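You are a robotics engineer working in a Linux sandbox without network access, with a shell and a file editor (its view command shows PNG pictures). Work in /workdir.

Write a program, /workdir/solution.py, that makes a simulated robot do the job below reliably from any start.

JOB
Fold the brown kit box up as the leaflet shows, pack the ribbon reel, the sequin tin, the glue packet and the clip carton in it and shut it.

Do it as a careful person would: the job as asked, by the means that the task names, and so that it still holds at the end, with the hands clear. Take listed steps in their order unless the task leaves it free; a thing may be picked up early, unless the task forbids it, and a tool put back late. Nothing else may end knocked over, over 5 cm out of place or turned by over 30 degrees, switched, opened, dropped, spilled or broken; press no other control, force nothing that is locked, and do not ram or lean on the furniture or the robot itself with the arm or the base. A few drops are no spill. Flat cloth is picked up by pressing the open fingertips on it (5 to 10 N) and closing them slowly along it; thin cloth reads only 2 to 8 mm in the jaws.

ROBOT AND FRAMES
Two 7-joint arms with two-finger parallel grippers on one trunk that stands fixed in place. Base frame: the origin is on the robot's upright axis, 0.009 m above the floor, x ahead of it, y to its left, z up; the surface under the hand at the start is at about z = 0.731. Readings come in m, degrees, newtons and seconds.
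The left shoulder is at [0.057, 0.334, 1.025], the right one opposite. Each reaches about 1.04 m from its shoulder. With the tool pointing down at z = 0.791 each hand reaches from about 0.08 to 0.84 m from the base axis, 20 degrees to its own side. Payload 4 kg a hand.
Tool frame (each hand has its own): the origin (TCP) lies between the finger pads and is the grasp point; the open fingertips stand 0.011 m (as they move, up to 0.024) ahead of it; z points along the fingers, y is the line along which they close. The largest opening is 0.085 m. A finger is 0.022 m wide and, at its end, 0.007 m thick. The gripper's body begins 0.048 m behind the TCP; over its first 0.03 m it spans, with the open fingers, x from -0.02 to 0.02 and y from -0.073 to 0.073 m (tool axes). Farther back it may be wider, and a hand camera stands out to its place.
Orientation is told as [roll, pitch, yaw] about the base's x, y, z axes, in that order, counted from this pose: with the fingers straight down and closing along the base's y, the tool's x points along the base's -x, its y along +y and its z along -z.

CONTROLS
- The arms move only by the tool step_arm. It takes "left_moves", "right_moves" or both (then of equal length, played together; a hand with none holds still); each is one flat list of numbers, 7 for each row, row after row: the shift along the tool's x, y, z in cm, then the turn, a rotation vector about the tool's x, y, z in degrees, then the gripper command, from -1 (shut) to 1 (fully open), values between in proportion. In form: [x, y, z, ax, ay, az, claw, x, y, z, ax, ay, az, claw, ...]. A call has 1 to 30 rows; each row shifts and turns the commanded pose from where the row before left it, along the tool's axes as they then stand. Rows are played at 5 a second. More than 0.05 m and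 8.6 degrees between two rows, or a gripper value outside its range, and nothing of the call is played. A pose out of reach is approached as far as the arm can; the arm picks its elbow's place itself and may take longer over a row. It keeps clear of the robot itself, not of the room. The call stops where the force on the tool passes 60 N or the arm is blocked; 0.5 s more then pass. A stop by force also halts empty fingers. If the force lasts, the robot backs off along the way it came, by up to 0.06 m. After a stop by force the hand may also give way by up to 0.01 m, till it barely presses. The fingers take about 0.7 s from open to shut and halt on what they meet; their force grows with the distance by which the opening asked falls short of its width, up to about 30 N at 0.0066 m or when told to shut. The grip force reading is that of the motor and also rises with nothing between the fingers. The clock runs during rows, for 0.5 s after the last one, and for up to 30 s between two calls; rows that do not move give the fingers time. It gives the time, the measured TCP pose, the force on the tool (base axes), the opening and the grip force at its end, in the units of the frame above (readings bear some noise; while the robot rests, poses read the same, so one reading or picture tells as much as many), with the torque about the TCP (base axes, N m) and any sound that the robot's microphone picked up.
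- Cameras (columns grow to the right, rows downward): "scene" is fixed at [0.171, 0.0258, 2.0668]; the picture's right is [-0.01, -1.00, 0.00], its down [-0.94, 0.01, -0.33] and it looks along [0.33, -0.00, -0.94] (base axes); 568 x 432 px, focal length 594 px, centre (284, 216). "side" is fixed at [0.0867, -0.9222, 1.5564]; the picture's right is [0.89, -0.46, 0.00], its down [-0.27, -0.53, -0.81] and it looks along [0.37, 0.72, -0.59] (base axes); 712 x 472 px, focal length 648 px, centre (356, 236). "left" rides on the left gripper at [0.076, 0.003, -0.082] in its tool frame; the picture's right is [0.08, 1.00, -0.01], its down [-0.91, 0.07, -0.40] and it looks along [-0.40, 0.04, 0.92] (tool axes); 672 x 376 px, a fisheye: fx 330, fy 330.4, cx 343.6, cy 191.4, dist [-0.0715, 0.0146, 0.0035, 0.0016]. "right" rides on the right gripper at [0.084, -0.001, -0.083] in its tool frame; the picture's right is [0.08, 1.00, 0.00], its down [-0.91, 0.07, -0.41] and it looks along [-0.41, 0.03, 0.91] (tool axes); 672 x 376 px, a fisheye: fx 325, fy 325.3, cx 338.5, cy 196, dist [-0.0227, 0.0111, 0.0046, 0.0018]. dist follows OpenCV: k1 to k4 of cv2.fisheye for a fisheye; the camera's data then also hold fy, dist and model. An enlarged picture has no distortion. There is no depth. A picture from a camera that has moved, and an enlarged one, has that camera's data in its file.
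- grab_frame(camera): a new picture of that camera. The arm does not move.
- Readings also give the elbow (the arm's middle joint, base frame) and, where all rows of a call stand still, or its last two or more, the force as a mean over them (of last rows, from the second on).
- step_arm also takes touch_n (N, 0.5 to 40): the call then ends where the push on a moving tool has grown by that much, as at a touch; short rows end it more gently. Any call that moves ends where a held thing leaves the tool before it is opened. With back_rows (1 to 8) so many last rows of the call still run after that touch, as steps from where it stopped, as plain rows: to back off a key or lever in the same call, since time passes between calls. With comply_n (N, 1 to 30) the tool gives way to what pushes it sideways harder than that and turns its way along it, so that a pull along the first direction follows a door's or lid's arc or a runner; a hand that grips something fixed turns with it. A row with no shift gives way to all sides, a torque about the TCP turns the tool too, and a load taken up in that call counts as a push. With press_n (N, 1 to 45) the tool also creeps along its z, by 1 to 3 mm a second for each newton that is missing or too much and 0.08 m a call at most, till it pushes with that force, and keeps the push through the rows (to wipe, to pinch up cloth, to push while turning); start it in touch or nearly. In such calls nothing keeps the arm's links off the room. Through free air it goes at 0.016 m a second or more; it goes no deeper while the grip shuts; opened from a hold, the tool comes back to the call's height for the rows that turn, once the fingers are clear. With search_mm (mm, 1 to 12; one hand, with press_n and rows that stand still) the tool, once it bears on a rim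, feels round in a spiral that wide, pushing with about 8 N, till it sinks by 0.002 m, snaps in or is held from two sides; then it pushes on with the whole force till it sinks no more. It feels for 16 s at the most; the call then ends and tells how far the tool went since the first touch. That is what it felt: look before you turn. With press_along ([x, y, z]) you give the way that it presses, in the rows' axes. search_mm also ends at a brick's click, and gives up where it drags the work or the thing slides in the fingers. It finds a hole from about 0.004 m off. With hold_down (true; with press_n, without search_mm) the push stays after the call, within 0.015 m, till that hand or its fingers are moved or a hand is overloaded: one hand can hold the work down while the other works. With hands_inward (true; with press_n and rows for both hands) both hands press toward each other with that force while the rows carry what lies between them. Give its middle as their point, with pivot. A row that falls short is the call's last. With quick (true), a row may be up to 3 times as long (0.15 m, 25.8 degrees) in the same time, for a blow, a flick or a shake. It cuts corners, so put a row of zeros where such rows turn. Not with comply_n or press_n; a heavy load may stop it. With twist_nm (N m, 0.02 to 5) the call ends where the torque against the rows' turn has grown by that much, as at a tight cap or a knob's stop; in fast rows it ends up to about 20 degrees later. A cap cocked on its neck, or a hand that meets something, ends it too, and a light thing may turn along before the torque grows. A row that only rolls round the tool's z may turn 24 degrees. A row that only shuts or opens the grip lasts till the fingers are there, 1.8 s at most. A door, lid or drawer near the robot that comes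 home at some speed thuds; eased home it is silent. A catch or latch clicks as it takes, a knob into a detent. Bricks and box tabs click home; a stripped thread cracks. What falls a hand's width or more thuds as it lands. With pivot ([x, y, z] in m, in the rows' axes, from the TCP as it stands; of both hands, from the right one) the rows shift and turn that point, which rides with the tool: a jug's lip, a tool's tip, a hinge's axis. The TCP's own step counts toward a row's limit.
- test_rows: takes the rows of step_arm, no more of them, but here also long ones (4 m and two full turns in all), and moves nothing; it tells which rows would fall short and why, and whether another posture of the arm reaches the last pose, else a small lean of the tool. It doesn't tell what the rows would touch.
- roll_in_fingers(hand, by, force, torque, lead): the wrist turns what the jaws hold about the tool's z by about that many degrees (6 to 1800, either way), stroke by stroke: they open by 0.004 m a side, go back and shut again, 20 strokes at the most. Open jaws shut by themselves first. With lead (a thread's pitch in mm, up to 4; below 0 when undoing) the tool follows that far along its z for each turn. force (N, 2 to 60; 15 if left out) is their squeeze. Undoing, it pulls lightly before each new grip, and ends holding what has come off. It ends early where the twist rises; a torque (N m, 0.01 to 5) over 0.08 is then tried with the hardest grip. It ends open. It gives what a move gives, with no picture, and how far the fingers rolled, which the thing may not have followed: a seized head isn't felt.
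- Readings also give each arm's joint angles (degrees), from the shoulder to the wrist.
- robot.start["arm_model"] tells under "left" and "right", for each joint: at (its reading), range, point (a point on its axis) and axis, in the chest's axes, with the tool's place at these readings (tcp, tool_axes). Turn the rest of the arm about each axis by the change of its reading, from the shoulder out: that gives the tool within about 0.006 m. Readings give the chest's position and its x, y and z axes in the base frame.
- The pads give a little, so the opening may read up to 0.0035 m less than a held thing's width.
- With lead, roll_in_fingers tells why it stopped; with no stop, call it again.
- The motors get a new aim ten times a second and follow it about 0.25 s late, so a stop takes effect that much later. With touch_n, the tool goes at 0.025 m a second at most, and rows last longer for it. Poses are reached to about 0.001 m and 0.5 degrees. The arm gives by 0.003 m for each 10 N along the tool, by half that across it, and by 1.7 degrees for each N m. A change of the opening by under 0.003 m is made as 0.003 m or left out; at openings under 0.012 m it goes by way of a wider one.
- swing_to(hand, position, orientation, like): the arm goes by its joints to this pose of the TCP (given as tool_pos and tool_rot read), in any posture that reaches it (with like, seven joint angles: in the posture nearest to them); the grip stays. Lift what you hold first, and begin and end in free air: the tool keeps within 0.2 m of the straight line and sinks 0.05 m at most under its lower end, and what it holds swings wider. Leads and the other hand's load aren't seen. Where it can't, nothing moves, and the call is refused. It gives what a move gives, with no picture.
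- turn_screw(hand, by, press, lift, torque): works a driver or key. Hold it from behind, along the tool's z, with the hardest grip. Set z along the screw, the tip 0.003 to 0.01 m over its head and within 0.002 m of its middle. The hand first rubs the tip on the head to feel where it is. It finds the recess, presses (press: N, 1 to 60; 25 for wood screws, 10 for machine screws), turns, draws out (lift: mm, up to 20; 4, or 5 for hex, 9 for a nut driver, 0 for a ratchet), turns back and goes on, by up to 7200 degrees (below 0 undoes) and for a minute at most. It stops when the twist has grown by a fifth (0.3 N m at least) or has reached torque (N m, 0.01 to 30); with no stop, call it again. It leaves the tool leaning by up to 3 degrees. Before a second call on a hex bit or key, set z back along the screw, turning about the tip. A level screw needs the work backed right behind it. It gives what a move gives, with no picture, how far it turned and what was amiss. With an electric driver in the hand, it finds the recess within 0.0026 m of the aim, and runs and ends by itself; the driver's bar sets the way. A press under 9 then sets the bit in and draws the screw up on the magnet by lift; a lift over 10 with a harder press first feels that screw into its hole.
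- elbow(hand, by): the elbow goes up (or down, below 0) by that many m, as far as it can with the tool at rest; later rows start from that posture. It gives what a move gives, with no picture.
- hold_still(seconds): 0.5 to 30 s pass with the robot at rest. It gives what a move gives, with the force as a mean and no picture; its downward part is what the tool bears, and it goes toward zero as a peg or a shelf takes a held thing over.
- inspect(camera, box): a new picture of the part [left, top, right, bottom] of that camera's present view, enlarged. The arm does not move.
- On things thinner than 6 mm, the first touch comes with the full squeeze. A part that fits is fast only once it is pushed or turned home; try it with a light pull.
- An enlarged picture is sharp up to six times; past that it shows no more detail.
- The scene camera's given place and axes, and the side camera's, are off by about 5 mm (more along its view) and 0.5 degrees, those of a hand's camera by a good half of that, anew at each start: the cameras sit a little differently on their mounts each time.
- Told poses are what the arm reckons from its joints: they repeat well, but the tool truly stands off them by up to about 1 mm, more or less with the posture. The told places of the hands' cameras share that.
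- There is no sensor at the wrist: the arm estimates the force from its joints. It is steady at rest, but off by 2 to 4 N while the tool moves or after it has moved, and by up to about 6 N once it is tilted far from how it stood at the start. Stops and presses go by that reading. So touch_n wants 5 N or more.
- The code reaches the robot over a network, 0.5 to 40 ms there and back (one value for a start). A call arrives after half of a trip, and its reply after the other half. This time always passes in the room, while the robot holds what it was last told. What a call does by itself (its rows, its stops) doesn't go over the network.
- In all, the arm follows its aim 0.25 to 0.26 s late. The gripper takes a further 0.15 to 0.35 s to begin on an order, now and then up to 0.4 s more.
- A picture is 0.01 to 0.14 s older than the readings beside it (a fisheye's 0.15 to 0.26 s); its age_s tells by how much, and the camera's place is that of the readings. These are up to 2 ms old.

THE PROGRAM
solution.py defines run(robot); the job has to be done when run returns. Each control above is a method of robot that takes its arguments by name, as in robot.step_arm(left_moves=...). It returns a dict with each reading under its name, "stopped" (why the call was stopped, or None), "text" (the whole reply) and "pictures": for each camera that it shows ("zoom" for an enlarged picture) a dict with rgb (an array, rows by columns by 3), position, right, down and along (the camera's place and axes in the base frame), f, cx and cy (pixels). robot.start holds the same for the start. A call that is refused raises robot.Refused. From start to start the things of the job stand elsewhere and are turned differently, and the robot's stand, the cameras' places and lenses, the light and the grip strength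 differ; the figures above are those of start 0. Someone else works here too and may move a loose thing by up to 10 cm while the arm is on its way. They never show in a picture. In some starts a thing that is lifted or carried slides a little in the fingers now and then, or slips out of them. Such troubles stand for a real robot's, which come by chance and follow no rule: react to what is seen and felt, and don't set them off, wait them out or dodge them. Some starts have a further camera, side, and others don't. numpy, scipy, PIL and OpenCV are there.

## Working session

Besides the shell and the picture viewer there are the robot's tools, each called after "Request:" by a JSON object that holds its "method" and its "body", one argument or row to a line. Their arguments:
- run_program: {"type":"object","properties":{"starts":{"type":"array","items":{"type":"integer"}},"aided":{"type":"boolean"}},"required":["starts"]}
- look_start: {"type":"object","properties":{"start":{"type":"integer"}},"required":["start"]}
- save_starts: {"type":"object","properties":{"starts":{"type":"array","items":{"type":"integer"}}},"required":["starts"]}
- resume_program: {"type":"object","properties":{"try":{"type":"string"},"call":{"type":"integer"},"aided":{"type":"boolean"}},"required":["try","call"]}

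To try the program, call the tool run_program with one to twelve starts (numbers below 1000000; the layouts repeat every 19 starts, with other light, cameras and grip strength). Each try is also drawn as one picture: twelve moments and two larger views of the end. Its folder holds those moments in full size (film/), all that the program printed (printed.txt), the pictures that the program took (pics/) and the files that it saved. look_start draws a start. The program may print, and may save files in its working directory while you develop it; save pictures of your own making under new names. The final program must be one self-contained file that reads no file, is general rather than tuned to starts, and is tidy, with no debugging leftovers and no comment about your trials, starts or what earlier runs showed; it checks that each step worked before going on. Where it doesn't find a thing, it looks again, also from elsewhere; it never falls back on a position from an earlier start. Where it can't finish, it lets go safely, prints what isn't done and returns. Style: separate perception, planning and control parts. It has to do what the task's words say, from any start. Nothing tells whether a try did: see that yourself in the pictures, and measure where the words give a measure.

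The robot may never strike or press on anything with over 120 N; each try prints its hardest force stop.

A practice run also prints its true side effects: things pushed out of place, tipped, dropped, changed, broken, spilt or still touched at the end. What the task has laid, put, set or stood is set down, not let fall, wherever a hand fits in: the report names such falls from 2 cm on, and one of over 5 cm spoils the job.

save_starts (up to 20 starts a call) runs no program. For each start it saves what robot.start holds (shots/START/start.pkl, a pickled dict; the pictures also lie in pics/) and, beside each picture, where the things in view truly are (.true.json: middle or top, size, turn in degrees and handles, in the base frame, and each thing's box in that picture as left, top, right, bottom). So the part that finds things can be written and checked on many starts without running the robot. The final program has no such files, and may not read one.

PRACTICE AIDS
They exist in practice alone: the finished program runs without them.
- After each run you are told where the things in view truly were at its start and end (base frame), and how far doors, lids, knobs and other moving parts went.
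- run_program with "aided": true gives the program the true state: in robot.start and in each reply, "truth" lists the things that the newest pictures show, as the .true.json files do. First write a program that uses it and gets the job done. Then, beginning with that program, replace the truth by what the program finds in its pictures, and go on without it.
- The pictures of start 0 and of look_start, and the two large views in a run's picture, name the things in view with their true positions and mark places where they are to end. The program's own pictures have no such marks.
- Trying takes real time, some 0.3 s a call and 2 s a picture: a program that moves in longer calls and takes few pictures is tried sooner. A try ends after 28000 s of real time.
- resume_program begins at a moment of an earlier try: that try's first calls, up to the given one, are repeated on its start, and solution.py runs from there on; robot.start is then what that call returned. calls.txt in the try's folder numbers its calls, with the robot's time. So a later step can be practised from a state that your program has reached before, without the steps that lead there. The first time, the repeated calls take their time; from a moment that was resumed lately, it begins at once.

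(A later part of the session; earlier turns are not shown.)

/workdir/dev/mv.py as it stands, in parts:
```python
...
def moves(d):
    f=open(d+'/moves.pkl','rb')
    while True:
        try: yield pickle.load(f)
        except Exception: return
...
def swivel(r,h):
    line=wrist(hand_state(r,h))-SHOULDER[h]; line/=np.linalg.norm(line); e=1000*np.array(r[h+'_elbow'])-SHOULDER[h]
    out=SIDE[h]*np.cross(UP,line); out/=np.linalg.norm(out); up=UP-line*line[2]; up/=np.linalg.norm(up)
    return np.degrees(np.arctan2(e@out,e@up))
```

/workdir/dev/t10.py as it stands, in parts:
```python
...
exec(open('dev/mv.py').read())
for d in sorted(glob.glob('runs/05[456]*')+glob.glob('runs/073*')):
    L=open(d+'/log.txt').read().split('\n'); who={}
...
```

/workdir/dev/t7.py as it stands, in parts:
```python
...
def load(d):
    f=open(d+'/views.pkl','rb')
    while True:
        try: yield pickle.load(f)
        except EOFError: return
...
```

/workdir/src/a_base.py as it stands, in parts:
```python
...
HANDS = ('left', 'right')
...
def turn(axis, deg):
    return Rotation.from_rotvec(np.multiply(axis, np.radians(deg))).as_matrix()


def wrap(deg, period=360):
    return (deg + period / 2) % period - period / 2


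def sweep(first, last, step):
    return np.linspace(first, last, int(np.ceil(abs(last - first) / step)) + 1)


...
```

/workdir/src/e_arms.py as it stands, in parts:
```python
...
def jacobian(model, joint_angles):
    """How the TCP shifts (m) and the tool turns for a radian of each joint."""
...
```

```bash
cd /workdir && cat src/d_plan.py
```

```text
# ======================================================================== planning

# ------------------------------------------------------------------------ folding
# All paths are lists of waypoints in the box's frame.

ABOVE = 80.0
FINGERTIPS = np.array([(i * x, j * y, z) for x, y, z in ((10, 5, 0), (11, 7, -2), (7.5, 13, -7))
                       for i in (-1, 1) for j in (-1, 1)])

# One hand holds the box down while the other works and, from its lookout, checks the work.
Stance = namedtuple('Stance', 'holder hold lookout')
SIDE_STANCE = Stance('right', at((0, -32, CARD + 3), tool(-270, 0, -20), 0, (0, 0, -36)), at((0, 110, 130), tool(270)))
EAR_STANCE = Stance('left', at((0, 10, CARD + 3), tool(270, 0, 20), 0, (0, 0, -26)), at((0, -170, 130), tool(-270)))
FRONT_STANCE = Stance('right', SIDE_STANCE.hold, at((-40, 220, 130), tool(180)))
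WING_STANCE = Stance('left', at((0, -200, CARD), tool(270, 0, 22), 0, (0, 0, -27)), at((0, -285, 130), tool(-270)))
BACK_STANCE = Stance('left', at((0, 10, CARD), tool(270, 0, 20), 0, (0, 0, -20)), at((-40, -280, 220), tool(-180)))
LID_STANCE = Stance('left', at((0, 92, 48), tool(270, 0, 25), 0, (0, 0, -15)), at((-40, -280, 220), tool(-180)))


def landing(hold):
    """Down onto a hold, with its force coming on by degrees."""
    return [level(hold, hold.tip[2] + 9), level(hold, hold.tip[2]), hold._replace(push=hold.push / 2), hold]


def touching(point, normal, axes, force):
    """The shut fingertips against a face, at this point of it."""
    corners = FINGERTIPS @ axes.T
    depth = corners @ normal
    contact = np.average(corners, axis=0, weights=np.exp(depth.min() - depth))
    return at(point - contact - normal * (depth.min() - contact @ normal), axes, 0, -force * normal)


class Flap:
    """A panel that lies flat and is folded up with the back of the shut fingers."""

    def __init__(self, name, hinge, length, yaw):
        self.name, self.hinge, self.length, self.axes = name, np.array(hinge), length, tool(yaw)
        self.inward = -np.array(PANELS[name].outward)

    def point(self, ahead, z, push_ahead=0, push_up=0):
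        return at((*(self.hinge + ahead * self.inward), z), self.axes, 0, (*(push_ahead * self.inward), push_up))

    def approach(self):
        return [self.point(-self.length - 12, z) for z in (ABOVE, 10, 4)]

    def lift(self, first, force, top=80, bite=3):
        """Along the table into the panel's edge, then up along its arc: friction takes the edge along."""
        edge, radius = -self.length - 5, self.length - bite

        def on_edge(angle, inward):
            across = np.interp(angle, [0, 15], [60, 200]) / self.length
            return self.point(-radius * cos(angle) - 1.5 * sin(angle) - 5, 1.5 + radius * sin(angle) - 1.5 * cos(angle),
                              inward * cos(angle) + across * sin(angle), across * cos(angle) - inward * sin(angle))

        engage = [self.point(edge - 6, 0, 0, -4), self.point(edge, 0, 4, -6),
                  self.point(edge + bite / 2, -1, 0.7 * first, -7), self.point(edge + bite, -1, first + 2, -7)]
        rise = [on_edge(angle, np.interp(angle, [0, 15], [first, force])) for angle in sweep(0, top, 8)]
        leave = [on_edge(top, 4), self.point(-self.length * cos(top) - 12, self.length + 6),
                 self.point(-self.length - 20, self.length + 6)]
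        return engage, rise, leave

    def behind(self, angle):
        """The fingers against the outer face of the panel at this angle."""
        if angle <= 90:
            return self.point(-self.length * cos(angle) - 1.5 * sin(angle) - 13, max(self.length * sin(angle) - 14, 4))
        radius, flank = self.length - 10, np.interp(angle, [130, 150], [1, 0])
        return self.point(-radius * cos(angle) - 1.5 * sin(angle) - 5 - 8 * flank,
                          radius * sin(angle) - 1.5 * cos(angle) + 1.5 - 6 * flank,
                          150 / radius * sin(angle), 150 / radius * cos(angle))

    def overfold(self, top):
        """Behind the lifted panel and over with it to this angle, and back."""
        there = [self.behind(angle) for angle in (*sweep(35, 90, 11), *sweep(100, top, 11))]
        back = [self.behind(angle) for angle in (*sweep(top, 95, 16), 75, 50)]
        return [self.point(-self.length - 20, 12)] + there, back


SIDES = [Flap('near side', (-81.5, 20), 47.3, 270), Flap('far side', (81.5, 20), 47.3, 270)]
WINGS = [Flap('near wing', (-76.5, -245), 39.8, -270), Flap('far wing', (76.5, -245), 39.8, -270)]
LID_FLAP = Flap('flap', (0, -296.7), 38.3, -180)
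INNER_WALL = Flap('inner wall', (0, 137), 50, 180)

# How the creases may be found after the front wall or the lid has been worked.
FRONT = ('front wall', 'wall top', 'inner wall')
LOCKED_FRONT = dict.fromkeys([*FRONT, 'near side', 'far side', 'near front ear', 'far front ear'], 90)
SPRUNG_FRONTS = [dict(zip(FRONT, angles)) for angles in ((50, 38, 70), (50, 3, 55))]
LIDS = [{'back wall': wall, 'lid': lid} for wall, lid in ((90, 90), (80, 80), (70, 70), (58, 55), (54, 38), (54, 20))]


def ear_paths(name, top=160):
    """Round the crease of an ear that stands in line with its side, and back.

    Pushing low keeps the side upright; a slight rise takes the ear over the base's crease and slots.
    """
    hinge = np.array([*PANELS[name].hinge, 8])
    straight, inward = np.array([*PANELS[name].outward, 0]), np.array([-np.sign(hinge[0]), 0, 0])

    def behind(angle, gap=0):
        axes = tool(270 * straight[1], inward[0] * np.interp(angle, [50, 120], [0, 20]))
        ahead = inward * cos(angle) - straight * sin(angle)
        depth = CARD / 2 + gap + (FINGERTIPS @ axes.T @ ahead).max()
        rise = np.interp(angle, [40, 80, 105, 140], [0, 4, 4, 0])
        return at(hinge + 40 * (straight * cos(angle) + inward * sin(angle)) - depth * ahead + rise * UP, axes)

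    there = [behind(0, 28)] + [behind(angle) for angle in sweep(0, top, 12)]
    return there, [behind(angle) for angle in sweep(top, 60, 18)]


def front_wall_paths():
    """Under the lifted inner wall, on till the front wall stands, then onto the inner wall and down with it."""
    def under(wall, inner):
        slope, lean, depth = wall + inner, np.interp(wall, [25, 75], [20, 0]), np.interp(wall, [20, 80], [21, 11])
        edge = np.array([86.5 + 54 * cos(wall) + 49 * cos(slope) + 1.5 * sin(slope),
                         1.5 + 54 * sin(wall) + 49 * sin(slope) - 1.5 * cos(slope)])
        upward, back = np.array([sin(lean), cos(lean)]), np.array([cos(lean), -sin(lean)])
        flank = np.interp(slope + lean, [125, 150], [1, 0])
        below = depth * upward if slope + lean < 90 else depth * np.array([cos(slope), sin(slope)]) + 6 * flank * upward
        v, z = edge - below + (5 + 8 * flank) * back
        return at((50, v, max(z, 4)), tool(180, 0, lean), 0, (0, -2.5, 0))

    def over(inner):
        return at((50, 92.5 - 38 * sin(inner) + 1.5 * cos(inner), 57 + 38 * cos(inner) + 1.5 * sin(inner)),
                  tool(180), 0, (0, -3.5 * cos(inner), -3.5))

    approach = [at((50, 212, 30), tool(180, 0, 20)), at((50, 206, 5), tool(180, 0, 20))]
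    rise = [under(0, 20)] + [under(wall, np.interp(wall, [0, 12, 50], [36, 52, 54]))
                             for wall in (0, *sweep(0, 15, 4), *sweep(20, 84, 8))]
    roll = [on_inner_wall('left', slope) for slope in (*sweep(-15, -5, 1), *sweep(0, 33, 2))]
    return approach, rise + [over(inner) for inner in (55, 62, 70)], roll


def on_inner_wall(hand, slope, force=7, gap=0, wall=89):
    """The fingertips on the inner wall while it is rolled down over the ears, this far below level."""
    top, turned = np.interp(slope, [40, 90], [15, 60]), np.interp(slope, [-15, -5], [0, 1])
    place, axes = {'left': ((50, 174), tool(180 + 90 * turned, 0, 26 * turned)),
                   'right': ((-22, 177), tool(-270, 0, -30))}[hand]
    point = folded('inner wall', (*place, -gap), dict(zip(FRONT, (wall, top, 180 + slope - wall - top))))
    return touching(point, np.array([0, -sin(slope), cos(slope)]), axes, force)


def sprung_wall_paths(wall, slope):
    """Onto an inner wall that has sprung back from being rolled, on till it draws the front wall upright, and down."""
    slope = min(slope, -5)
    rise = [on_inner_wall('left', slope, 4, wall=wall) for wall, slope in np.linspace((wall, slope), (89, 10), 24)]
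    return ([on_inner_wall('left', slope, 0, 10, wall)], [way._replace(push=way.push + [0, -3.5, 0]) for way in rise],
            [on_inner_wall('left', slope) for slope in sweep(10, 33, 2)])


def on_wall(force, v=88.7, lean=20):
    """The fingertips across the top of the front wall, which comes inward as it is rolled."""
    return at((-22, v, 51 + lean / 8), tool(270, 0, lean), 0, (0, 0, -force))


# ------------------------------------------------------------------------ the lid

AJAR = 71


def holding_flap(wall, flap, width=0, out=19):
    """The fingers along the lid's flap while it lifts the back wall to this angle."""
    angles = {'back wall': wall, 'lid': min(0.7 * wall, 9), 'flap': flap + np.interp(wall, [0, 48], [8, 0])}
    return at(folded('flap', (0, -296.7 - out, CARD / 2), angles), tool(-180, 0, sum(angles.values()) - 90), width)


def behind_lid(wall, lid, nearer=0, lean=42):
    """The fingertips on the lid's outer face; they draw nearer to its crease as it comes over."""
    radius = np.interp(lid, [10, 60], [147, 110]) - nearer
    point = folded('lid', (0, -134.5 - radius, 0), {'back wall': wall, 'lid': lid})
    return touching(point, -np.array([0, sin(wall + lid), cos(wall + lid)]), tool(-180, 0, -lean), 1)


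def astride_lid(lid, width=78, gap=0, tilt=13, force=1):
    """One finger on the lid and one behind the back wall, by this gap."""
    slope = 90 - lid
    lean = slope + tilt
    v = -88 - gap + 78 * cos(lean)
    front = np.array([0, v, 49.5 + 1.5 / cos(slope) + (v + 86.5) * sin(slope) / cos(slope)])
    return at(front - width / 2 * np.array([0, cos(lean), sin(lean)]), tool(-180, 0, -lean), width,
              (0, force * sin(slope), -force * cos(slope)))


def before_flap(flap, force=0, gap=0, lean=10):
    """The fingers just over the front wall, against the edge of the flap that hangs before them at this angle."""
    edge = folded('flap', (0, -335, 0), {'back wall': 90, 'lid': AJAR, 'flap': flap})
    return at(edge + [0, 10 + gap, lean / 5 - 12], tool(270, 0, lean), 0, (0, -force, 0))


# ------------------------------------------------------------------------ packing

THING_HEIGHT = 19.0
SPOTS = {'ribbon reel': (-32, 22), 'sequin tin': (32, 22), 'glue packet': (-29, -43), 'clip carton': (31, -43)}
RAISED = 215.0
OVER_BOX = at((-10, -10, 140), tool(180))
ASIDE = {'left': at((0, 250, RAISED), tool(180)), 'right': at((-40, -280, RAISED), tool(-180))}

# The open hand around a thing, the thing's size between the fingers and the room that the hand has there.
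Grasp = namedtuple('Grasp', 'around span room')


def leaflet_points(frame, foot):
    """Points on the leaflet, which leans back from its foot."""
    if not foot:
        return np.zeros((0, 3))
    along, up = (grid.reshape(-1, 1) for grid in np.meshgrid(sweep(-1, 1, 0.1), sweep(0, 260, 15)))
    feet = foot.point + along * foot.half_length * np.cross(UP, foot.inward)
    return frame.local(feet + up * (UP - 0.6 * foot.inward))


def obstacles(frame, angles, things, leaflet):
    """Points on the box, on loose things and on the leaflet."""
    points = [folded(name, outline, angles) for name, (outline, _) in RIMS.items()] + [leaflet_points(frame, leaflet)]
    octagon = np.array(mirrored([(0.3, -0.5), (0.5, -0.3), (0.5, 0.3), (0.3, 0.5)]))
    for thing in things:
        outline = rim(octagon * [thing.length, thing.width])[0]
        points.append(frame.local(Frame(*thing.middle, thing.yaw).world(outline)))
    return np.concatenate(points)


def grasp(thing, shape, hand, frame, points):
    """How to take a thing so that the hand keeps clear of these points, also as it shuts."""
    u, v, z = frame.local(thing.middle)
    z = max(z - 8, 7) if shape == 'askew' else 4
    if shape == 'disc':
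        spans = dict.fromkeys(sweep(0, 345, 15), thing.width)
    else:
        spans = {thing.yaw - frame.yaw + yaw: thing.length if yaw % 180 else thing.width
                 for yaw in range(0, 360, 90 if shape == 'askew' else 180)}

    def around(yaw, spare, rise=0):
        return at((u, v, z + rise), tool(yaw), min(spans[yaw] + spare, OPEN))

    def room(yaw, spare):
        ways = [around(yaw, -6)] + [around(yaw, spare, rise) for rise in (0, 36, 76)]
        return min(clearance(way, points).min() for way in ways)

    for spare in (16, 9):
        best = max(spans, key=lambda yaw: min(room(yaw, spare), 12) - abs(wrap(yaw - 150 * SIDE[hand])) / 40)
        if room(best, spare) > 0:
            break
    return Grasp(around(best, spare), spans[best], room(best, spare))


def viewing(grip):
    """Above a grip, drawn back so that the hand's camera looks nearly straight down on it."""
    return level(grip._replace(tip=grip.tip - 30 * grip.axes[:, 0]), 90)


def tipping(grip, thing, place, frame):
    """The left hand's grip taken over a place and leant about its thing's length, so that the thing topples."""
    u, v, _ = frame.local(place)
    axes = turn(UP, wrap(frame.yaw - thing.yaw, 180)) @ grip.axes
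    return min((at((u, v, 50), turn([1, 0, 0], lean) @ axes, grip.width) for lean in (-35, 35)),
               key=lambda way: abs(np.linalg.norm(frame.world(wrist(way)) - SHOULDER['left']) - np.mean(WRIST_REACH)))


def shove_path(name, contact, force=4):
    """From a contact with a thing's top to its spot, bearing on it all the way."""
    shift = np.append(np.subtract(SPOTS[name], contact.tip[:2]), 0)
    push = force * (0.5 * shift / max(np.linalg.norm(shift), 10) - UP)
    return [at(contact.tip, contact.axes, 0, -force * UP), at(contact.tip + shift, contact.axes, 0, push)]


def carry_path(name, grip, points):
    """From a grip to over the thing's spot: round the far side of the raised lid, as low as these points allow."""
    u, v, _ = grip.tip
    axes, low, high = tool(180 if KINDS[name].shape == 'disc' else 270), 32, 68

    def room(z):
        return np.min([clearance(at((152, v, z), axes, grip.width), points) for v in sweep(-375, -160, 20)], initial=4)

    if v < -90:
        lane = max(sweep(low, 192, 10), key=room)
        corners = [(152, -375, lane), (152, -230, lane), (152, -160, max(lane, high)), (112, -85, max(lane, high))]
        path = [level(grip, low), at((u, min(v, -375), low), grip.axes, grip.width)]
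    else:
        corners = []
        share = min(1, 150 / max(abs(u), abs(v), 1))
        path = [level(grip, low)] + [at((share * u, share * v, z), grip.axes, grip.width) for z in (low, high)]
    return path + [at(corner, axes, grip.width) for corner in corners + [(*SPOTS[name], z) for z in (high, 53)]]


# ------------------------------------------------------------------------ where to work

# The room that a stage needs, in the box's frame: each hand's outermost poses, the points that must lie on the table,
# those that must stay short of the leaflet, and the patches (middle, half sizes) where no loose thing may be.
Room = namedtuple('Room', 'poses near far patches')
LID_PATCHES = [(0, -110, 82, 25), (0, -220, 117, 70), (0, -315, 68, 20)]
TRAY_ROOM = Room(
    {'left': [at((u, v, ABOVE), tool(270)) for u, v in ((-145, 20), (145, 20), (-125, 130), (125, 130))]
     + front_wall_paths()[0],
     'right': [at((u, -120, ABOVE), tool(-270)) for u in (-125, 125)] + [SIDE_STANCE.hold, on_inner_wall('right', 35)]},
    [(-152, 20), (-85, -135), (-80, 190)], [(180, 20), (155, 130), (155, -130), (130, -272)],
    [(0, 0, 137, 142), (0, 20, 156, 15), (0, 165, 78, 25), (25, 205, 38, 23)] + LID_PATCHES)
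LID_ROOM = Room(
    {'left': [WING_STANCE.hold, LID_STANCE.hold, at((30, 20, 100), tool(180))],
     'right': [way for flap in (*WINGS, LID_FLAP) for way in flap.approach()]
     + [at((u, v, 68), tool(270)) for u, v in ((152, -160), (112, -85))]
     + [holding_flap(55, 72), holding_flap(0, 60), at((0, -350, 50), behind_lid(0, 0).axes)]},
    [(-140, -245), (-90, 90), (-15, -365)], [(170, -245), (175, -160), (175, -375), (100, 90)],
    [(0, 0, 85, 90), (0, -245, 148, 15), (0, -352, 15, 20)] + LID_PATCHES)


def plane(points):
    return np.asarray(points, float)[..., :2] @ [1, 1j]


def work_place(room, frame, borders, things):
    """The place on the table, near the box's present one, that gives it this room best."""
    x, y, yaw = (np.append(grid, now)[:, None] for grid, now in zip(
        np.meshgrid(sweep(360, 640, 8), sweep(-140, 280, 8), sweep(-24, 21, 3)), [*frame.origin[:2], frame.yaw]))

    def lack(margin):
        return np.sum(np.minimum(margin, 0) ** 2, axis=1)

    def crowding(origin, spin):
        cost = 0
        for border, points in zip(borders, (room.near, room.far)):
            if border:
                places = (origin + spin * plane(points) - plane(border.point)) / plane(border.inward)
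                margin = np.maximum(places.real, np.abs(places.imag) - border.half_length - 50)
                cost += lack(margin) + 0.05 * lack(margin - 20)
        for thing in things:
            place, patches = (plane(thing.middle) - origin) / spin, np.array(room.patches)
            gaps = np.abs(np.stack([place.real, place.imag], axis=-1) - patches[:, :2]) - patches[:, 2:]
            gap = np.linalg.norm(np.maximum(gaps, 0), axis=-1) + np.minimum(gaps.max(axis=-1), 0)
            margin = gap.min(axis=1, keepdims=True) - 34
            cost += lack(margin) + 0.05 * lack(margin - 20)
        return cost

    origin, spin = x + 1j * y, np.exp(1j * np.radians(yaw))
    cost = crowding(origin, spin) + 0.05 * crowding((origin + origin[-1]) / 2, np.sqrt(spin * spin[-1]))
    for hand in HANDS:
        wrists = np.array([wrist(way) for way in room.poses[hand]])
        reach = np.hypot(np.abs(origin + spin * plane(wrists) - plane(SHOULDER[hand])),
                         frame.origin[2] + wrists[:, 2] - SHOULDER[hand][2])
        margin = np.minimum(reach - WRIST_REACH[0], WRIST_REACH[1] - reach)
        cost += 2 * lack(margin) + 0.05 * lack(margin - 30)
    shift = np.abs(origin - origin[-1] + (spin - spin[-1]) * plane([(0, 150), (0, -300)])).mean(axis=1)
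    best = np.argmin(cost + 0.3 * shift + 15 * (shift > 0) + 10 * lack(24 - np.abs(yaw)))
    return Frame(x[best, 0], y[best, 0], frame.origin[2], yaw[best, 0])


def surveying(frame):
    """Poses, in the base frame, from which both hands see the blank from three sides."""
    x, y, z = frame.world([0, -60, 0])
    x = np.clip(x, 400, 520)
    return [{hand: at((x, y + 140 * SIDE[hand], z + height), tool(yaw * SIDE[hand])) for hand in HANDS}
            for yaw, height in ((20, 210), (135, 150), (270, 180))]


def dragging(frame, goal, edge):
    """Where the two hands press on the box to slide it: far apart, over the table and with their wrists bent.

    The hand that has the longer way presses harder, or its fingers would slip on the card.
    """
    def worth(way):
        support = (frame.world(way.tip) - edge.point) @ edge.inward if edge else np.inf
        return 10 * min(support - 35, 0) - way.tip[0] - way.tip[1]

    choice = [at((u, v, CARD + 3), tool(-270, 10, -10)) for u in (0, 25) for v in sweep(-210, -110, 10)]
    holds = {'left': at((0, 30, CARD + 2.5), tool(270, 6, 10)), 'right': max(choice, key=worth)}
    ways = {hand: np.linalg.norm(goal.world(hold.tip) - frame.world(hold.tip)) for hand, hold in holds.items()}
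    longest = max(*ways.values(), 1)
    return {hand: hold._replace(push=-UP * (4 + 12 * ways[hand] / longest)) for hand, hold in holds.items()}


def drag_path(hold, first, last):
    """A hold's path in the base frame while the box slides from one place to another."""
    start, end = ([*frame.origin, frame.yaw] for frame in (first, last))
    count = int(max(np.linalg.norm(last.origin - first.origin) / 8, abs(last.yaw - first.yaw) / 2)) + 2
    shift = last.world(hold.tip) - first.world(hold.tip)
    push = hold.push - 0.5 * hold.push[2] * shift / max(np.linalg.norm(shift), 10)
    return [Frame(*values).world_way(hold)._replace(push=push) for values in np.linspace(start, end, count)]
```

```bash
cd /workdir && cat src/a_base.py; cat dev/mv.py dev/t8.py; ls runs | tail -20; ls dev
```

```text
"""Fold a roll-end kit box from its flat blank, pack four things in it and shut it.

The card springs back, so walls, ears and wings are folded past their angle until they rest upright. The lid's flap is
left springy: pressing on the front wall from inside, it keeps the lid shut.

Lengths are in mm, angles in degrees and forces in N, except at the robot's own interface.
"""
import re
from collections import namedtuple
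from contextlib import suppress

import cv2
import numpy as np
from scipy import ndimage, optimize
from scipy.spatial.transform import Rotation

# ======================================================================== geometry

HANDS = ('left', 'right')
SIDE = {'left': 1, 'right': -1}
SHOULDER = {hand: np.array([57.0, 334.0 * SIDE[hand], 1025.0]) for hand in HANDS}
WRIST_REACH = (285, 725)
UP = np.array([0.0, 0.0, 1.0])
FINGERS_DOWN = np.diag([-1.0, 1.0, -1.0])
OPEN = 85.0

# A waypoint: the point midway between the fingertips, the tool's axes, the opening and the force to exert there.
Way = namedtuple('Way', 'tip axes width push')


class Trouble(Exception):
    """A step that could not be done."""


class Slip(Trouble):
    """A carried thing has left the fingers."""


def sin(deg):
    return np.sin(np.radians(deg))


def cos(deg):
    return np.cos(np.radians(deg))


def turn(axis, deg):
    return Rotation.from_rotvec(np.multiply(axis, np.radians(deg))).as_matrix()


def wrap(deg, period=360):
    return (deg + period / 2) % period - period / 2


def sweep(first, last, step):
    return np.linspace(first, last, int(np.ceil(abs(last - first) / step)) + 1)


def other(hand):
    return 'left' if hand == 'right' else 'right'


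def tool(yaw, lean_u=0, lean_v=0):
    """Axes of a tool that points down, turned by yaw, with its wrist leaning toward +u and +v."""
    return turn([0, 1, 0], lean_u) @ turn([1, 0, 0], -lean_v) @ turn(UP, yaw) @ FINGERS_DOWN


def at(tip, axes, width=0, push=(0, 0, 0)):
    return Way(np.asarray(tip, float), axes, width, np.asarray(push, float))


def level(way, z):
    """The same waypoint at another height, touching nothing."""
    return at([*way.tip[:2], z], way.axes, way.width)


def backed_off(way, z):
    """The same waypoint drawn back along the fingers, to this height at least, touching nothing."""
    return at(way.tip + way.axes[:, 2] * max(z - way.tip[2], 0) / way.axes[2, 2], way.axes, way.width)


class Frame:
    """A level frame (u, v, z) that lies on the table."""

    def __init__(self, x, y, z, yaw):
        self.origin = np.array([x, y, z], float)
        self.yaw = float(yaw)
        self.axes = turn(UP, yaw)

    def world(self, local):
        return self.origin + np.asarray(local, float) @ self.axes.T

    def local(self, world):
        return (np.asarray(world, float) - self.origin) @ self.axes

    def world_way(self, way):
        return Way(self.world(way.tip), self.axes @ way.axes, way.width, self.axes @ way.push)

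    def local_way(self, way):
        return Way(self.local(way.tip), self.axes.T @ way.axes, way.width, way.push @ self.axes)


import pickle,numpy as np
np.set_printoptions(precision=1,suppress=True,linewidth=200)
def moves(d):
    f=open(d+'/moves.pkl','rb')
    while True:
        try: yield pickle.load(f)
        except Exception: return
exec(''.join(open('/workdir/src/'+f).read() for f in('a_base.py','b_box.py')))
def swivel(r,h):
    line=wrist(hand_state(r,h))-SHOULDER[h]; line/=np.linalg.norm(line); e=1000*np.array(r[h+'_elbow'])-SHOULDER[h]
    out=SIDE[h]*np.cross(UP,line); out/=np.linalg.norm(out); up=UP-line*line[2]; up/=np.linalg.norm(up)
    return np.degrees(np.arctan2(e@out,e@up))
exec(open('dev/mv.py').read())
import sys,glob
for d,lo,hi in (('runs/073_start203',150,186),('runs/073_start204',165,178)):
    print(d)
    for n,aim,r in moves(d):
        if lo<=n<=hi: print(n,np.array(r['left_joint angles']).round().astype(int),round(swivel(r,'left')),'|',np.array(r['right_joint angles']).round().astype(int),round(swivel(r,'right')),'| L err',(aim['left'][0]-r['left_tool_pos'])*1000)
s=pickle.load(open('shots/0/start.pkl','rb')); print(s['arm_model']['left']['range'],s['arm_model']['right']['range'])
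# extremes over all runs
for d in sorted(glob.glob('runs/05[456]*')+glob.glob('runs/064*')):
    J={h:np.array([r[h+'_joint angles'] for n,a,r in moves(d) if n>25]) for h in HANDS}
    E={h:max(np.linalg.norm(a[h][0]-r[h+'_tool_pos'])*1000 for n,a,r in moves(d)) for h in HANDS}
    print(d[5:],*[f"{h[0]} j1 {J[h][:,0].min():.0f}..{J[h][:,0].max():.0f} j7 {J[h][:,6].min():.0f}..{J[h][:,6].max():.0f} err {E[h]:.0f}" for h in HANDS])
066_start8
067_start10
068_start13
069_start13
070_start10
071_start10
072_start202
072_start203
072_start204
072_start205
072_start206
072_start207
072_start208
072_start209
072_start210
072_start211
072_start212
072_start213
073_start203
073_start204
cam.py
e1.py
e10.py
e11.py
e12.py
e13.py
e14.py
e15.py
e16.py
e2.py
e3.py
e4.py
e5.py
e6.py
e7.py
e8.py
e9.py
fitk.py
fitk2.py
h.py
last.sh
lay.pkl
lib0.py
ll.sh
mock.py
mv.py
ops.py
ops2.py
outl.py
peek.py
rect.py
s.sh
sub.py
t1.py
t10.py
t2.py
t3.py
t4.py
t5.py
t6.py
t7.py
t8.py
t9.py
top.py
v.py
x_fault.py
x_hold.py
x_lift.py
zm.py
```

```bash
cd /workdir && cat > dev/t11.py <<'E'
exec(open('dev/mv.py').read())
import sys
d=sys.argv[1]; lo,hi=int(sys.argv[2]),int(sys.argv[3])
for n,aim,r in moves(d):
    if lo<=n<=hi: print(n,np.array(r['left_joint angles']).round().astype(int),round(swivel(r,'left')),'|',np.array(r['right_joint angles']).round().astype(int),round(swivel(r,'right')),'| err',*[round(np.linalg.norm(aim[h][0]-r[h+'_tool_pos'])*1000) for h in HANDS])
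E
python3 dev/t11.py runs/073_start203 118 186; python3 -c "
import pickle
s=pickle.load(open('shots/0/start.pkl','rb')); print(s['arm_model']['left']['range'],s['arm_model']['right']['range'])"; sed -n 1,97p src/b_box.py | grep -n -A12 "def wrist"
```

```text
119 [-14  39 -61 103  39  62 -42] 37 | [ 44  35  28 131 -87  30 -50] -15 | err 1 1
120 [-14  39 -61 103  39  62 -42] 37 | [ 43  37  28 133 -95  31 -42] -15 | err 2 16
121 [ -6  47 -56  98  45  60 -45] 40 | [ 43  37  28 133 -95  31 -41] -15 | err 2 16
122 [ -3  54 -50 102  52  51 -50] 39 | [ 43  37  28 133 -95  31 -41] -15 | err 1 16
123 [ -1  54 -48 101  53  51 -53] 38 | [ 44  37  27 133 -94  31 -43] -15 | err 11 14
124 [  1  50 -52  99  49  56 -52] 39 | [ 44  37  27 133 -94  30 -43] -15 | err 9 13
125 [ -6  49 -53 100  47  56 -46] 39 | [ 43  37  27 133 -96  31 -41] -15 | err 2 16
126 [-14  40 -62 103  40  62 -42] 38 | [ 43  37  27 133 -96  31 -41] -15 | err 2 16
129 [-20  59 -64  88  37  60 -25] 53 | [ 43  37  27 133 -95  31 -41] -15 | err 1 16
130 [-18  65 -59  91  42  51 -26] 52 | [ 43  37  27 133 -95  31 -41] -15 | err 1 16
131 [ 16  54 -50  81  44  66 -52] 41 | [ 43  37  27 133 -95  31 -42] -15 | err 3 16
132 [   3   53  -43   91   12   41 -109] 35 | [ 43  37  28 133 -96  32 -40] -15 | err 9 17
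133 [   2   54  -44   91   14   40 -109] 36 | [ 43  37  28 133 -96  32 -40] -15 | err 5 17
135 [   2   54  -44   91   14   39 -109] 36 | [ 43  37  28 133 -96  32 -40] -15 | err 4 17
136 [   2   54  -44   91   14   40 -109] 35 | [ 55  26  41 129 -66  36 -72] -17 | err 3 2
137 [   2   54  -44   91   14   40 -109] 35 | [ 51  31  29 131 -96  33 -50] -14 | err 3 1
138 [   2   54  -44   91   14   40 -109] 35 | [  51   37   28  131 -106   36  -41] -16 | err 3 2
139 [   3   54  -44   90   13   40 -110] 35 | [  51   37   28  131 -106   36  -41] -16 | err 2 1
140 [   0   47  -42   92   13   47 -109] 31 | [  51   37   28  131 -106   36  -41] -16 | err 2 1
141 [   0   44  -42  105   14   37 -112] 29 | [  51   37   28  131 -106   36  -41] -16 | err 1 1
142 [   0   44  -42  106   14   34 -112] 29 | [  51   37   28  131 -106   36  -41] -16 | err 14 2
143 [   1   44  -40  106   14   34 -113] 28 | [  53   40   27  128 -108   34  -43] -16 | err 11 10
144 [   1   44  -41  106   14   33 -112] 28 | [  52   41   27  128 -110   36  -40] -17 | err 17 3
145 [   1   44  -41  106   14   33 -112] 29 | [ 78  22  75 127 -29  50 -96] -26 | err 17 2
146 [  30   40  -22   98   25   48 -134] 15 | [ 78  22  75 127 -29  50 -96] -26 | err 20 2
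148 [  29   38  -27   86   19   61 -130] 18 | [ 78  22  75 127 -29  50 -96] -26 | err 1 2
153 [-60  16 -39  94  10  75  18] 13 | [ 94 -34  92  96  34  84  -5] 44 | err 3 1
155 [  33   38  -10   85   -6   60 -108] 8 | [ 132  -20  127  128    4   44 -120] 17 | err 2 2
159 [  33   38  -10   85   -6   60 -108] 8 | [ 132  -20  126  128    4   44 -119] 17 | err 1 1
160 [  32   47  -11   90   -5   46 -106] 9 | [ 149  -36  145  135   18   22 -128] 20 | err 1 2
161 [  33   48  -10   91   -5   44 -106] 9 | [ 151  -37  147  135   19   20 -129] 19 | err 9 3
162 [ 16  46 -11  96  -5  43 -95] 9 | [ 170  -44  145  115   20   32 -141] 23 | err 11 4
163 [ 17  39 -10  92  -6  54 -97] 7 | [ 164  -36  137  113   14   43 -138] 23 | err 2 2
164 [ 17  35 -10  90  -6  59 -98] 7 | [ 161  -32  134  110   11   49 -137] 23 | err 3 2
168 [ 19  36 -10  90  -6  59 -98] 7 | [ 158  -30  133  113   10   48 -136] 22 | err 2 2
169 [ 19  45 -10  95  -5  45 -97] 8 | [ 166  -42  143  119   20   30 -141] 23 | err 2 2
170 [ 19  46 -10  95  -5  43 -97] 8 | [ 167  -43  144  119   21   28 -142] 23 | err 8 3
171 [ 17  46 -10  95  -6  43 -95] 8 | [ 169  -44  144  115   21   32 -141] 24 | err 10 5
172 [ 17  39 -10  92  -5  54 -98] 8 | [ 164  -36  138  113   14   42 -138] 23 | err 3 2
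173 [ 17  35 -10  90  -6  60 -98] 7 | [ 161  -32  134  110   11   49 -136] 23 | err 3 2
177 [ 17  35 -10  90  -6  60 -98] 7 | [ 160  -21  135  119   20   48 -143] 15 | err 3 2
178 [  33   40  -16   87  -13   44 -110] 12 | [ 160  -21  135  119   20   48 -143] 15 | err 2 2
181 [  33   50  -16   91  -14   32 -106] 13 | [ 160  -21  135  119   20   48 -143] 15 | err 2 2
182 [  32   50  -18   92  -12   28 -106] 15 | [ 160  -21  135  119   20   48 -143] 15 | err 23 2
183 [  32   50  -18   92  -12   28 -106] 15 | [ 176  -23  129  133   31   36 -176] 19 | err 23 0
184 [  32   50  -18   92  -12   28 -106] 15 | [ 176  -23  130  133   31   35 -176] 18 | err 23 0
185 [  32   50  -18   92  -12   28 -106] 15 | [ 175  -24  129  134   31   35 -175] 19 | err 23 0
186 [  32   50  -18   92  -12   28 -106] 15 | [ 176  -24  130  134   32   35 -176] 19 | err 23 0
[[-175.0, 175.0], [-126.0, 126.0], [-175.0, 175.0], [2.0, 145.0], [-175.0, 175.0], [-117.0, 117.0], [-175.0, 175.0]] [[-175.0, 175.0], [-126.0, 126.0], [-175.0, 175.0], [2.0, 145.0], [-175.0, 175.0], [-117.0, 117.0], [-175.0, 175.0]]
75:def wrist(way):
76-    return way.tip - way.axes[:, 2] * (310 + tip_length(way.width))
77-
78-
79-def hand_state(reading, hand):
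80-    """A hand as a reading of the robot gives it, as a waypoint."""
81-    axes = Rotation.from_euler('xyz', reading[hand + '_tool_rot'], degrees=True).as_matrix() @ FINGERS_DOWN
82-    width = float(np.clip(1000 * reading[hand + '_width'], 0, OPEN))
83-    tip = 1000 * np.array(reading[hand + '_tool_pos']) + axes[:, 2] * tip_length(width)
84-    return Way(tip, axes, width, -np.array(reading[hand + '_wrist_force']))
85-
86-
87-def clearance(way, points):
```

```bash
cd /workdir; cat > dev/t12.py <<'E'
exec(open('dev/mv.py').read())
import sys,glob
for d in sorted(glob.glob('runs/05[0-8]*')+glob.glob('runs/06*')+glob.glob('runs/073*')):
    try: M=list(moves(d))
    except Exception: continue
    if len(M)<100: continue
    s=d[5:]
    for h in HANDS:
        ov=[(n,np.array(r[h+'_joint angles']).round().astype(int)) for n,a,r in M if abs(abs(r[h+'_tool_pos'][1])-.52)<.01 and abs(r[h+'_tool_pos'][0]-.4)<.01]
        neg=sum(r[h+'_joint angles'][1]<0 for n,a,r in M)
        s+=f' | {h[0]} neg {neg} '+' '.join(str(j[[0,1,2,6]]).replace('  ',' ') for n,j in ov[1:3])
    print(s)
E
python3 dev/t12.py
```

```text
053_start13 | l neg 0 [-60 16 -40 19] [-50 14 -26 23] | r neg 0 [ 4 14 42 40] [ 4 14 43 40]
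053_start2 | l neg 0  | r neg 0 
053_start5 | l neg 0 [-80 35 -83 -7] [-81 38 -87 -10] | r neg 0 [-39 13 -12 26] [-49 15 -26 22]
053_start7 | l neg 0  | r neg 0 
054_start1 | l neg 0 [-80 36 -85 -9] [-81 40 -90 -13] | r neg 0 [-31 13 -2 29] [-11 13 23 35]
054_start2 | l neg 0 [-81 32 -82 -4] [-81 34 -84 -6] | r neg 0 [-45 13 -19 25] [-28 12  2 30]
054_start7 | l neg 0 [-81 35 -84 -7] [-81 40 -91 -13] | r neg 0 [-54 14 -31 22] [-4 13 32 37]
054_start9 | l neg 0 [-81 36 -86 -9] [-80 43 -94 -16] | r neg 0 [-47 14 -22 24] [-31 13 -2 28]
055_start57 | l neg 0 [-79 33 -80 -5] [-80 36 -85 -10] | r neg 0 [-44 14 -18 25] [-23 12  8 31]
055_start60 | l neg 0 [-79 33 -80 -4] [-80 39 -89 -11] | r neg 0 [-56 15 -33 20] [-47 14 -22 23]
055_start61 | l neg 0 [-78 28 -73  1] [-78 30 -76 -1] | r neg 0 [-20 13 12 33] [-9 12 25 35]
055_start63 | l neg 0 [-80 33 -81 -4] [-79 29 -75  1] | r neg 0 [-59 16 -39 19] [-70 20 -55 12]
055_start65 | l neg 0 [-80 33 -81 -4] [-80 35 -83 -7] | r neg 0 [-47 14 -22 24] [-48 14 -24 23]
055_start67 | l neg 0 [-80 37 -87 -10] [-66 18 -48 15] | r neg 0 [-62 17 -42 17] [-31 12 -2 29]
055_start68 | l neg 0 [-80 33 -81 -5] [-80 35 -83 -6] | r neg 0 [-32 13 -4 29] [-40 13 -12 27]
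055_start69 | l neg 0 [-75 25 -66  6] [-35 13 -7 28] | r neg 0 [-68 20 -53 12] [-71 21 -57 10]
056_start79 | l neg 0 [-75 24 -65  7] [-79 32 -78 -2] | r neg 0 [-56 16 -35 20] [-38 13 -11 27]
056_start82 | l neg 0 [-80 33 -81 -5] [-80 37 -87 -9] | r neg 0 [-51 14 -28 22] [-47 14 -22 24]
056_start87 | l neg 0 [-80 32 -80 -4] [-80 33 -81 -5] | r neg 0 [-30 12 -1 30] [-39 13 -11 27]
056_start90 | l neg 0 [-73 23 -62  7] [ -78  49 -101 -23] | r neg 0 [-54 15 -32 21] [-45 14 -20 25]
056_start91 | l neg 0 [-78 27 -71  3] [-79 30 -76 -2] | r neg 0 [-44 13 -19 25] [-36 13 -9 27]
056_start92 | l neg 0 [-79 31 -78 -3] [-80 35 -84 -7] | r neg 0 [-44 13 -18 25] [-36 13 -8 27]
056_start93 | l neg 0 [-69 21 -55 12] [-56 16 -34 21] | r neg 0 [-7 13 28 36] [-6 13 30 36]
056_start94 | l neg 0 [-77 24 -68  5] [-51 14 -26 23] | r neg 0 [-48 14 -23 24] [-44 13 -18 25]
057_start10 | l neg 6 [-80 35 -83 -7] [-56 16 -34 20] | r neg 0 [-62 17 -43 17] [-30 13 -2 29]
057_start13 | l neg 0 [-61 16 -41 18] [-45 13 -19 25] | r neg 0 [ 5 14 44 41] [ 9 15 49 42]
057_start5 | l neg 0 [-80 32 -80 -4] [-79 30 -77 -2] | r neg 0 [-39 13 -12 27] [-30 13  0 30]
057_start8 | l neg 0 [-80 30 -77 -1] [-80 31 -79 -3] | r neg 0 [-39 13 -12 27] [-38 13 -11 27]
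060_start191 | l neg 0 [-81 36 -86 -9] | r neg 0 [-28 13  2 30]
060_start197 | l neg 0 [-80 34 -82 -6] | r neg 0 [-55 15 -33 21]
065_start13 | l neg 0 [-45 13 -20 25] [-32 12 -2 29] | r neg 0 [19 19 66 49] [-76 26 -69  5]
067_start10 | l neg 2 [-56 15 -34 20] [-21 12 11 32] | r neg 0 [-44 13 -18 24] [-44 14 -18 25]
068_start13 | l neg 0 [-45 13 -20 25] [-32 12 -2 29] | r neg 54 [20 19 66 49] [19 19 65 49]
069_start13 | l neg 0 [-43 13 -17 25] [-30 12  0 29] | r neg 0 [20 19 66 49] [20 19 66 49]
073_start203 | l neg 0 [-60 16 -39 18] [-36 12 -8 27] | r neg 60 [ 94 -34 92 -5] [119 -13 145 24]
073_start204 | l neg 0 [-76 25 -67  5] [-79 46 -96 -19] | r neg 0 [-66 18 -48 15] [-48 14 -23 24]
```

```bash
cd /workdir && cat > dev/t13.py <<'E'
exec(open('dev/mv.py').read())
exec(open('src/e_arms.py').read())
s=pickle.load(open('shots/0/start.pkl','rb')); model=s['arm_model']
def fk(model,j):
    points, axes = np.array([*model['point'], model['tcp']]), np.array(model['axis'])
    for joint, change in enumerate(np.subtract(j, model['at'])):
        swing = turn(axes[joint], change).T
        points[joint + 1:] = points[joint] + (points[joint + 1:] - points[joint]) @ swing
        axes[joint + 1:] = axes[joint + 1:] @ swing
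    return points[-1]*1000
for d in ('runs/073_start203','runs/068_start13','runs/057_start10'):
  k=0
  for n,a,r in moves(d):
    for h in HANDS:
        j0=np.array(r[h+'_joint angles'])
        if j0[1]<0:
            k+=1
            if k%4!=1: continue
            j=j0.copy(); j[:3]=wrap(j[:3]*[1,-1,1]+[180,0,180])
            for third in sweep(j[2],30 if h=='right' else -45,2):
                idle=np.linalg.svd(jacobian(model[h],j))[2][-1]; j+=idle*(third-j[2])/idle[2]
            P=np.array([fk(model[h],x) for x in np.linspace(j0,j,21)]); P-=P[0]
            print(d[5:],n,h,(np.array(r[h+'_tool_pos'])*1000).round(),j0.round().astype(int),j.round().astype(int),'dev',np.linalg.norm(P,axis=1).max().round(),'zmin',P[:,2].min().round(),'end',np.linalg.norm(P[-1]).round())
E
python3 dev/t13.py
```

```text
073_start203 153 right [ 399. -520. 1040.] [ 94 -34  92  96  34  84  -5] [-7  9 30 98 -5 73 38] dev 99.0 zmin 0.0 end 23.0
073_start203 161 right [ 328. -268.  774.] [ 151  -37  147  135   19   20 -129] [ 17  34  30 137 -57  34 -48] dev 172.0 zmin 0.0 end 21.0
073_start203 168 right [ 398. -162.  889.] [ 158  -30  133  113   10   48 -136] [ 35  23  30 115 -31  54 -94] dev 141.0 zmin 0.0 end 22.0
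073_start203 172 right [ 411. -149.  849.] [ 164  -36  138  113   14   42 -138] [ 35  29  30 115 -37  50 -87] dev 192.0 zmin 0.0 end 21.0
073_start203 181 right [ 386. -217.  900.] [ 160  -21  135  119   20   48 -143] [  40   15   30  121  -11   46 -109] dev 92.0 zmin 0.0 end 22.0
073_start203 185 right [ 277. -150.  849.] [ 175  -24  129  134   31   35 -175] [  60   16   30  136  -17   31 -122] dev 81.0 zmin 0.0 end 22.0
073_start203 189 right [ 278. -151.  841.] [ 175  -25  130  134   33   34 -175] [  58   17   30  136  -20   30 -117] dev 88.0 zmin 0.0 end 21.0
073_start203 193 right [ 279. -153.  836.] [ 175  -26  131  135   34   32 -176] [  57   18   30  137  -23   29 -114] dev 92.0 zmin 0.0 end 21.0
073_start203 199 right [ 399. -520. 1040.] [119 -13 145  95   8  74  24] [-8 11 30 97 -6 74 39] dev 71.0 zmin 0.0 end 23.0
073_start203 210 right [ 388. -218.  901.] [ 171  -18  150  118   12   46 -134] [  39   16   30  120  -11   46 -108] dev 94.0 zmin 0.0 end 23.0
073_start203 217 right [ 401. -521. 1038.] [120 -13 146  95   7  74  25] [-8 11 30 97 -6 74 40] dev 72.0 zmin 0.0 end 23.0
073_start203 227 right [ 388. -219.  900.] [ 171  -18  151  118   12   46 -134] [  39   16   30  120  -11   46 -108] dev 95.0 zmin 0.0 end 23.0
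073_start203 231 right [ 275. -149.  850.] [ 176  -23  129  134   31   35 -176] [  61   15   30  136  -16   31 -123] dev 80.0 zmin 0.0 end 22.0
073_start203 235 right [ 276. -151.  842.] [ 175  -24  130  135   32   33 -175] [  59   17   30  137  -20   30 -117] dev 86.0 zmin 0.0 end 21.0
073_start203 239 right [ 276. -152.  836.] [ 175  -25  131  135   34   32 -176] [  57   18   30  137  -23   29 -114] dev 90.0 zmin 0.0 end 21.0
068_start13 788 right [ 287. -198.  984.] [ 50  -2  19 121   1  61 -46] [-173  -86   30  122   51  136  201] dev 428.0 zmin -12.0 end 47.0
068_start13 794 right [ 288. -199.  984.] [ 49  -2  19 121   1  61 -45] [ 65  -1  30 122   1  58 -51] dev 29.0 zmin -10.0 end 29.0
068_start13 802 right [ 288. -199.  984.] [ 49  -2  19 121   1  61 -45] [ 65  -1  30 122   1  58 -51] dev 29.0 zmin -10.0 end 29.0
068_start13 810 right [ 288. -199.  984.] [ 49  -2  19 121   1  61 -45] [ 65  -1  30 122   1  58 -51] dev 29.0 zmin -10.0 end 29.0
068_start13 818 right [ 288. -199.  984.] [ 49  -2  19 121   1  61 -45] [ 65  -1  30 122   1  58 -51] dev 29.0 zmin -10.0 end 29.0
068_start13 828 right [ 288. -198.  984.] [ 45  -2  15 121   1  61 -45] [ 66  -3  30 122   2  60 -51] dev 24.0 zmin -4.0 end 24.0
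068_start13 836 right [ 288. -198.  984.] [ 45  -2  15 121   1  61 -45] [ 66  -3  30 122   2  60 -51] dev 24.0 zmin -4.0 end 24.0
068_start13 844 right [ 288. -198.  984.] [ 45  -2  15 121   1  61 -45] [ 66  -3  30 122   2  60 -51] dev 24.0 zmin -4.0 end 24.0
068_start13 852 right [ 288. -198.  984.] [ 45  -2  15 121   1  61 -45] [ 66  -3  30 122   2  60 -51] dev 24.0 zmin -4.0 end 24.0
068_start13 864 right [ 287. -197.  984.] [ 41  -2  10 121   1  61 -45] [ 66  -3  30 122   2  61 -52] dev 23.0 zmin -2.0 end 23.0
068_start13 870 right [ 288. -198.  984.] [ 41  -2  11 121   0  61 -45] [ 66  -2  30 122   1  59 -51] dev 26.0 zmin -5.0 end 26.0
068_start13 878 right [ 288. -198.  984.] [ 41  -2  11 121   0  61 -45] [ 66  -2  30 122   1  59 -51] dev 26.0 zmin -5.0 end 26.0
068_start13 886 right [ 288. -198.  984.] [ 41  -2  11 121   0  61 -45] [ 66  -2  30 122   1  60 -51] dev 25.0 zmin -4.0 end 25.0
068_start13 894 right [ 288. -198.  984.] [ 41  -2  11 121   0  61 -44] [ 65  -2  30 122   1  59 -51] dev 26.0 zmin -5.0 end 26.0
057_start10 265 left [304. 268. 973.] [-16  -2 -29 123  -1  59 -26] [-25   4 -45 121   3  55 -35] dev 39.0 zmin -10.0 end 39.0
057_start10 297 left [303. 270. 972.] [-37  -2 -48 123  -2  59 -24] [ 237  -78  -45  120  -61  122 -301] dev 460.0 zmin -21.0 end 86.0
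```

```bash
cd /workdir && cat > dev/t14.py <<'E'
exec(open('dev/mv.py').read())
import sys,glob
for d in sorted(glob.glob('runs/05[4-8]*')+glob.glob('runs/06*')+glob.glob('runs/073*')):
    try: M=list(moves(d))
    except Exception: continue
    if len(M)<100: continue
    s=d[5:]
    for h in HANDS:
        E=sorted([(round(np.linalg.norm(a[h][0]-r[h+'_tool_pos'])*1000),n,round(np.linalg.norm(r[h+'_wrist_force']))) for n,a,r in M])[::-1]
        s+=f' | {h[0]} {E[:3]}'
    print(s,[ (n,r['stopped'][:30]) for n,a,r in M if r.get('stopped') and 'block' in r['stopped']][:2])
E
python3 dev/t14.py
```

```text
054_start1 | l [(26, 172, 32), (22, 173, 30), (19, 200, 28)] | r [(24, 35, 33), (20, 46, 32), (20, 36, 30)] []
054_start2 | l [(26, 210, 30), (22, 211, 28), (20, 234, 27)] | r [(26, 55, 32), (22, 139, 29), (22, 137, 28)] []
054_start7 | l [(26, 156, 30), (23, 157, 26), (20, 184, 26)] | r [(28, 35, 30), (23, 36, 26), (22, 117, 28)] []
054_start9 | l [(29, 198, 34), (25, 199, 30), (22, 226, 30)] | r [(27, 55, 30), (22, 56, 28), (21, 143, 31)] []
055_start57 | l [(37, 206, 33), (32, 207, 30), (29, 209, 31)] | r [(29, 51, 33), (24, 159, 33), (24, 157, 34)] []
055_start60 | l [(28, 180, 33), (24, 181, 30), (21, 208, 30)] | r [(27, 43, 30), (22, 44, 28), (21, 125, 29)] []
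055_start61 | l [(24, 210, 31), (21, 211, 29), (19, 220, 28)] | r [(28, 55, 33), (25, 66, 33), (24, 139, 29)] []
055_start63 | l [(28, 254, 32), (24, 255, 29), (21, 282, 28)] | r [(30, 51, 33), (25, 131, 30), (25, 130, 30)] []
055_start65 | l [(32, 192, 32), (27, 193, 30), (25, 220, 26)] | r [(26, 51, 31), (21, 131, 30), (21, 130, 30)] []
055_start67 | l [(30, 204, 31), (26, 205, 29), (24, 232, 30)] | r [(24, 55, 31), (19, 56, 31), (18, 215, 18)] []
055_start68 | l [(29, 220, 32), (24, 221, 28), (22, 248, 27)] | r [(28, 67, 31), (23, 149, 28), (23, 147, 27)] []
055_start69 | l [(34, 207, 30), (29, 208, 27), (26, 210, 27)] | r [(26, 55, 29), (21, 56, 27), (19, 65, 25)] []
056_start79 | l [(27, 198, 37), (23, 199, 33), (21, 226, 32)] | r [(27, 44, 30), (22, 45, 28), (21, 139, 27)] []
056_start82 | l [(27, 185, 35), (23, 186, 31), (21, 188, 31)] | r [(29, 53, 34), (24, 54, 32), (23, 135, 30)] []
056_start87 | l [(32, 203, 33), (27, 204, 30), (24, 213, 28)] | r [(29, 62, 34), (24, 63, 31), (23, 73, 34)] []
056_start90 | l [(35, 185, 32), (30, 186, 29), (28, 188, 29)] | r [(27, 53, 33), (23, 54, 31), (22, 143, 34)] []
056_start91 | l [(29, 185, 30), (25, 186, 28), (22, 213, 26)] | r [(23, 53, 31), (18, 54, 28), (17, 196, 21)] []
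056_start92 | l [(33, 189, 35), (28, 190, 34), (26, 217, 33)] | r [(30, 53, 31), (25, 54, 30), (24, 139, 29)] []
056_start93 | l [(28, 185, 32), (23, 186, 28), (21, 213, 28)] | r [(18, 53, 30), (16, 196, 18), (14, 135, 30)] []
056_start94 | l [(27, 203, 36), (23, 204, 33), (20, 231, 32)] | r [(25, 62, 33), (20, 73, 31), (20, 63, 29)] []
057_start10 | l [(32, 192, 35), (27, 193, 32), (25, 213, 32)] | r [(23, 53, 32), (18, 54, 30), (17, 203, 22)] []
057_start13 | l [(28, 203, 30), (24, 204, 28), (21, 238, 29)] | r [(16, 69, 30), (15, 221, 20), (14, 80, 33)] []
057_start5 | l [(19, 56, 18), (19, 55, 22), (17, 97, 25)] | r [(29, 44, 32), (24, 127, 30), (24, 126, 30)] []
057_start8 | l [(32, 185, 31), (27, 186, 29), (24, 213, 25)] | r [(25, 53, 32), (21, 54, 29), (19, 63, 28)] []
060_start191 | l [(25, 169, 32), (21, 170, 31), (19, 115, 33)] | r [(24, 35, 33), (22, 46, 32), (20, 119, 29)] []
060_start197 | l [(25, 160, 33), (24, 149, 33), (21, 161, 30)] | r [(27, 35, 29), (22, 36, 27), (20, 117, 26)] []
065_start13 | l [(5, 498, 2), (4, 527, 1), (4, 525, 1)] | r [(8, 676, 1), (7, 675, 2), (7, 674, 2)] []
067_start10 | l [(4, 483, 1), (4, 478, 3), (4, 472, 2)] | r [(4, 357, 3), (3, 368, 1), (3, 367, 1)] []
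068_start13 | l [(16, 900, 1), (15, 894, 1), (15, 891, 1)] | r [(3, 864, 2), (2, 826, 2), (2, 729, 1)] []
069_start13 | l [(7, 446, 18), (7, 445, 18), (7, 444, 18)] | r [(5, 453, 8), (4, 450, 6), (2, 455, 1)] []
073_start203 | l [(23, 195, 34), (23, 194, 35), (23, 193, 35)] | r [(19, 53, 38), (18, 54, 38), (17, 135, 36)] []
073_start204 | l [(32, 212, 35), (32, 211, 36), (32, 210, 36)] | r [(31, 53, 39), (28, 54, 38), (26, 66, 37)] [(177, 'stopped in row 4 (left hand): '), (195, 'stopped in row 4 (left hand): ')]
```

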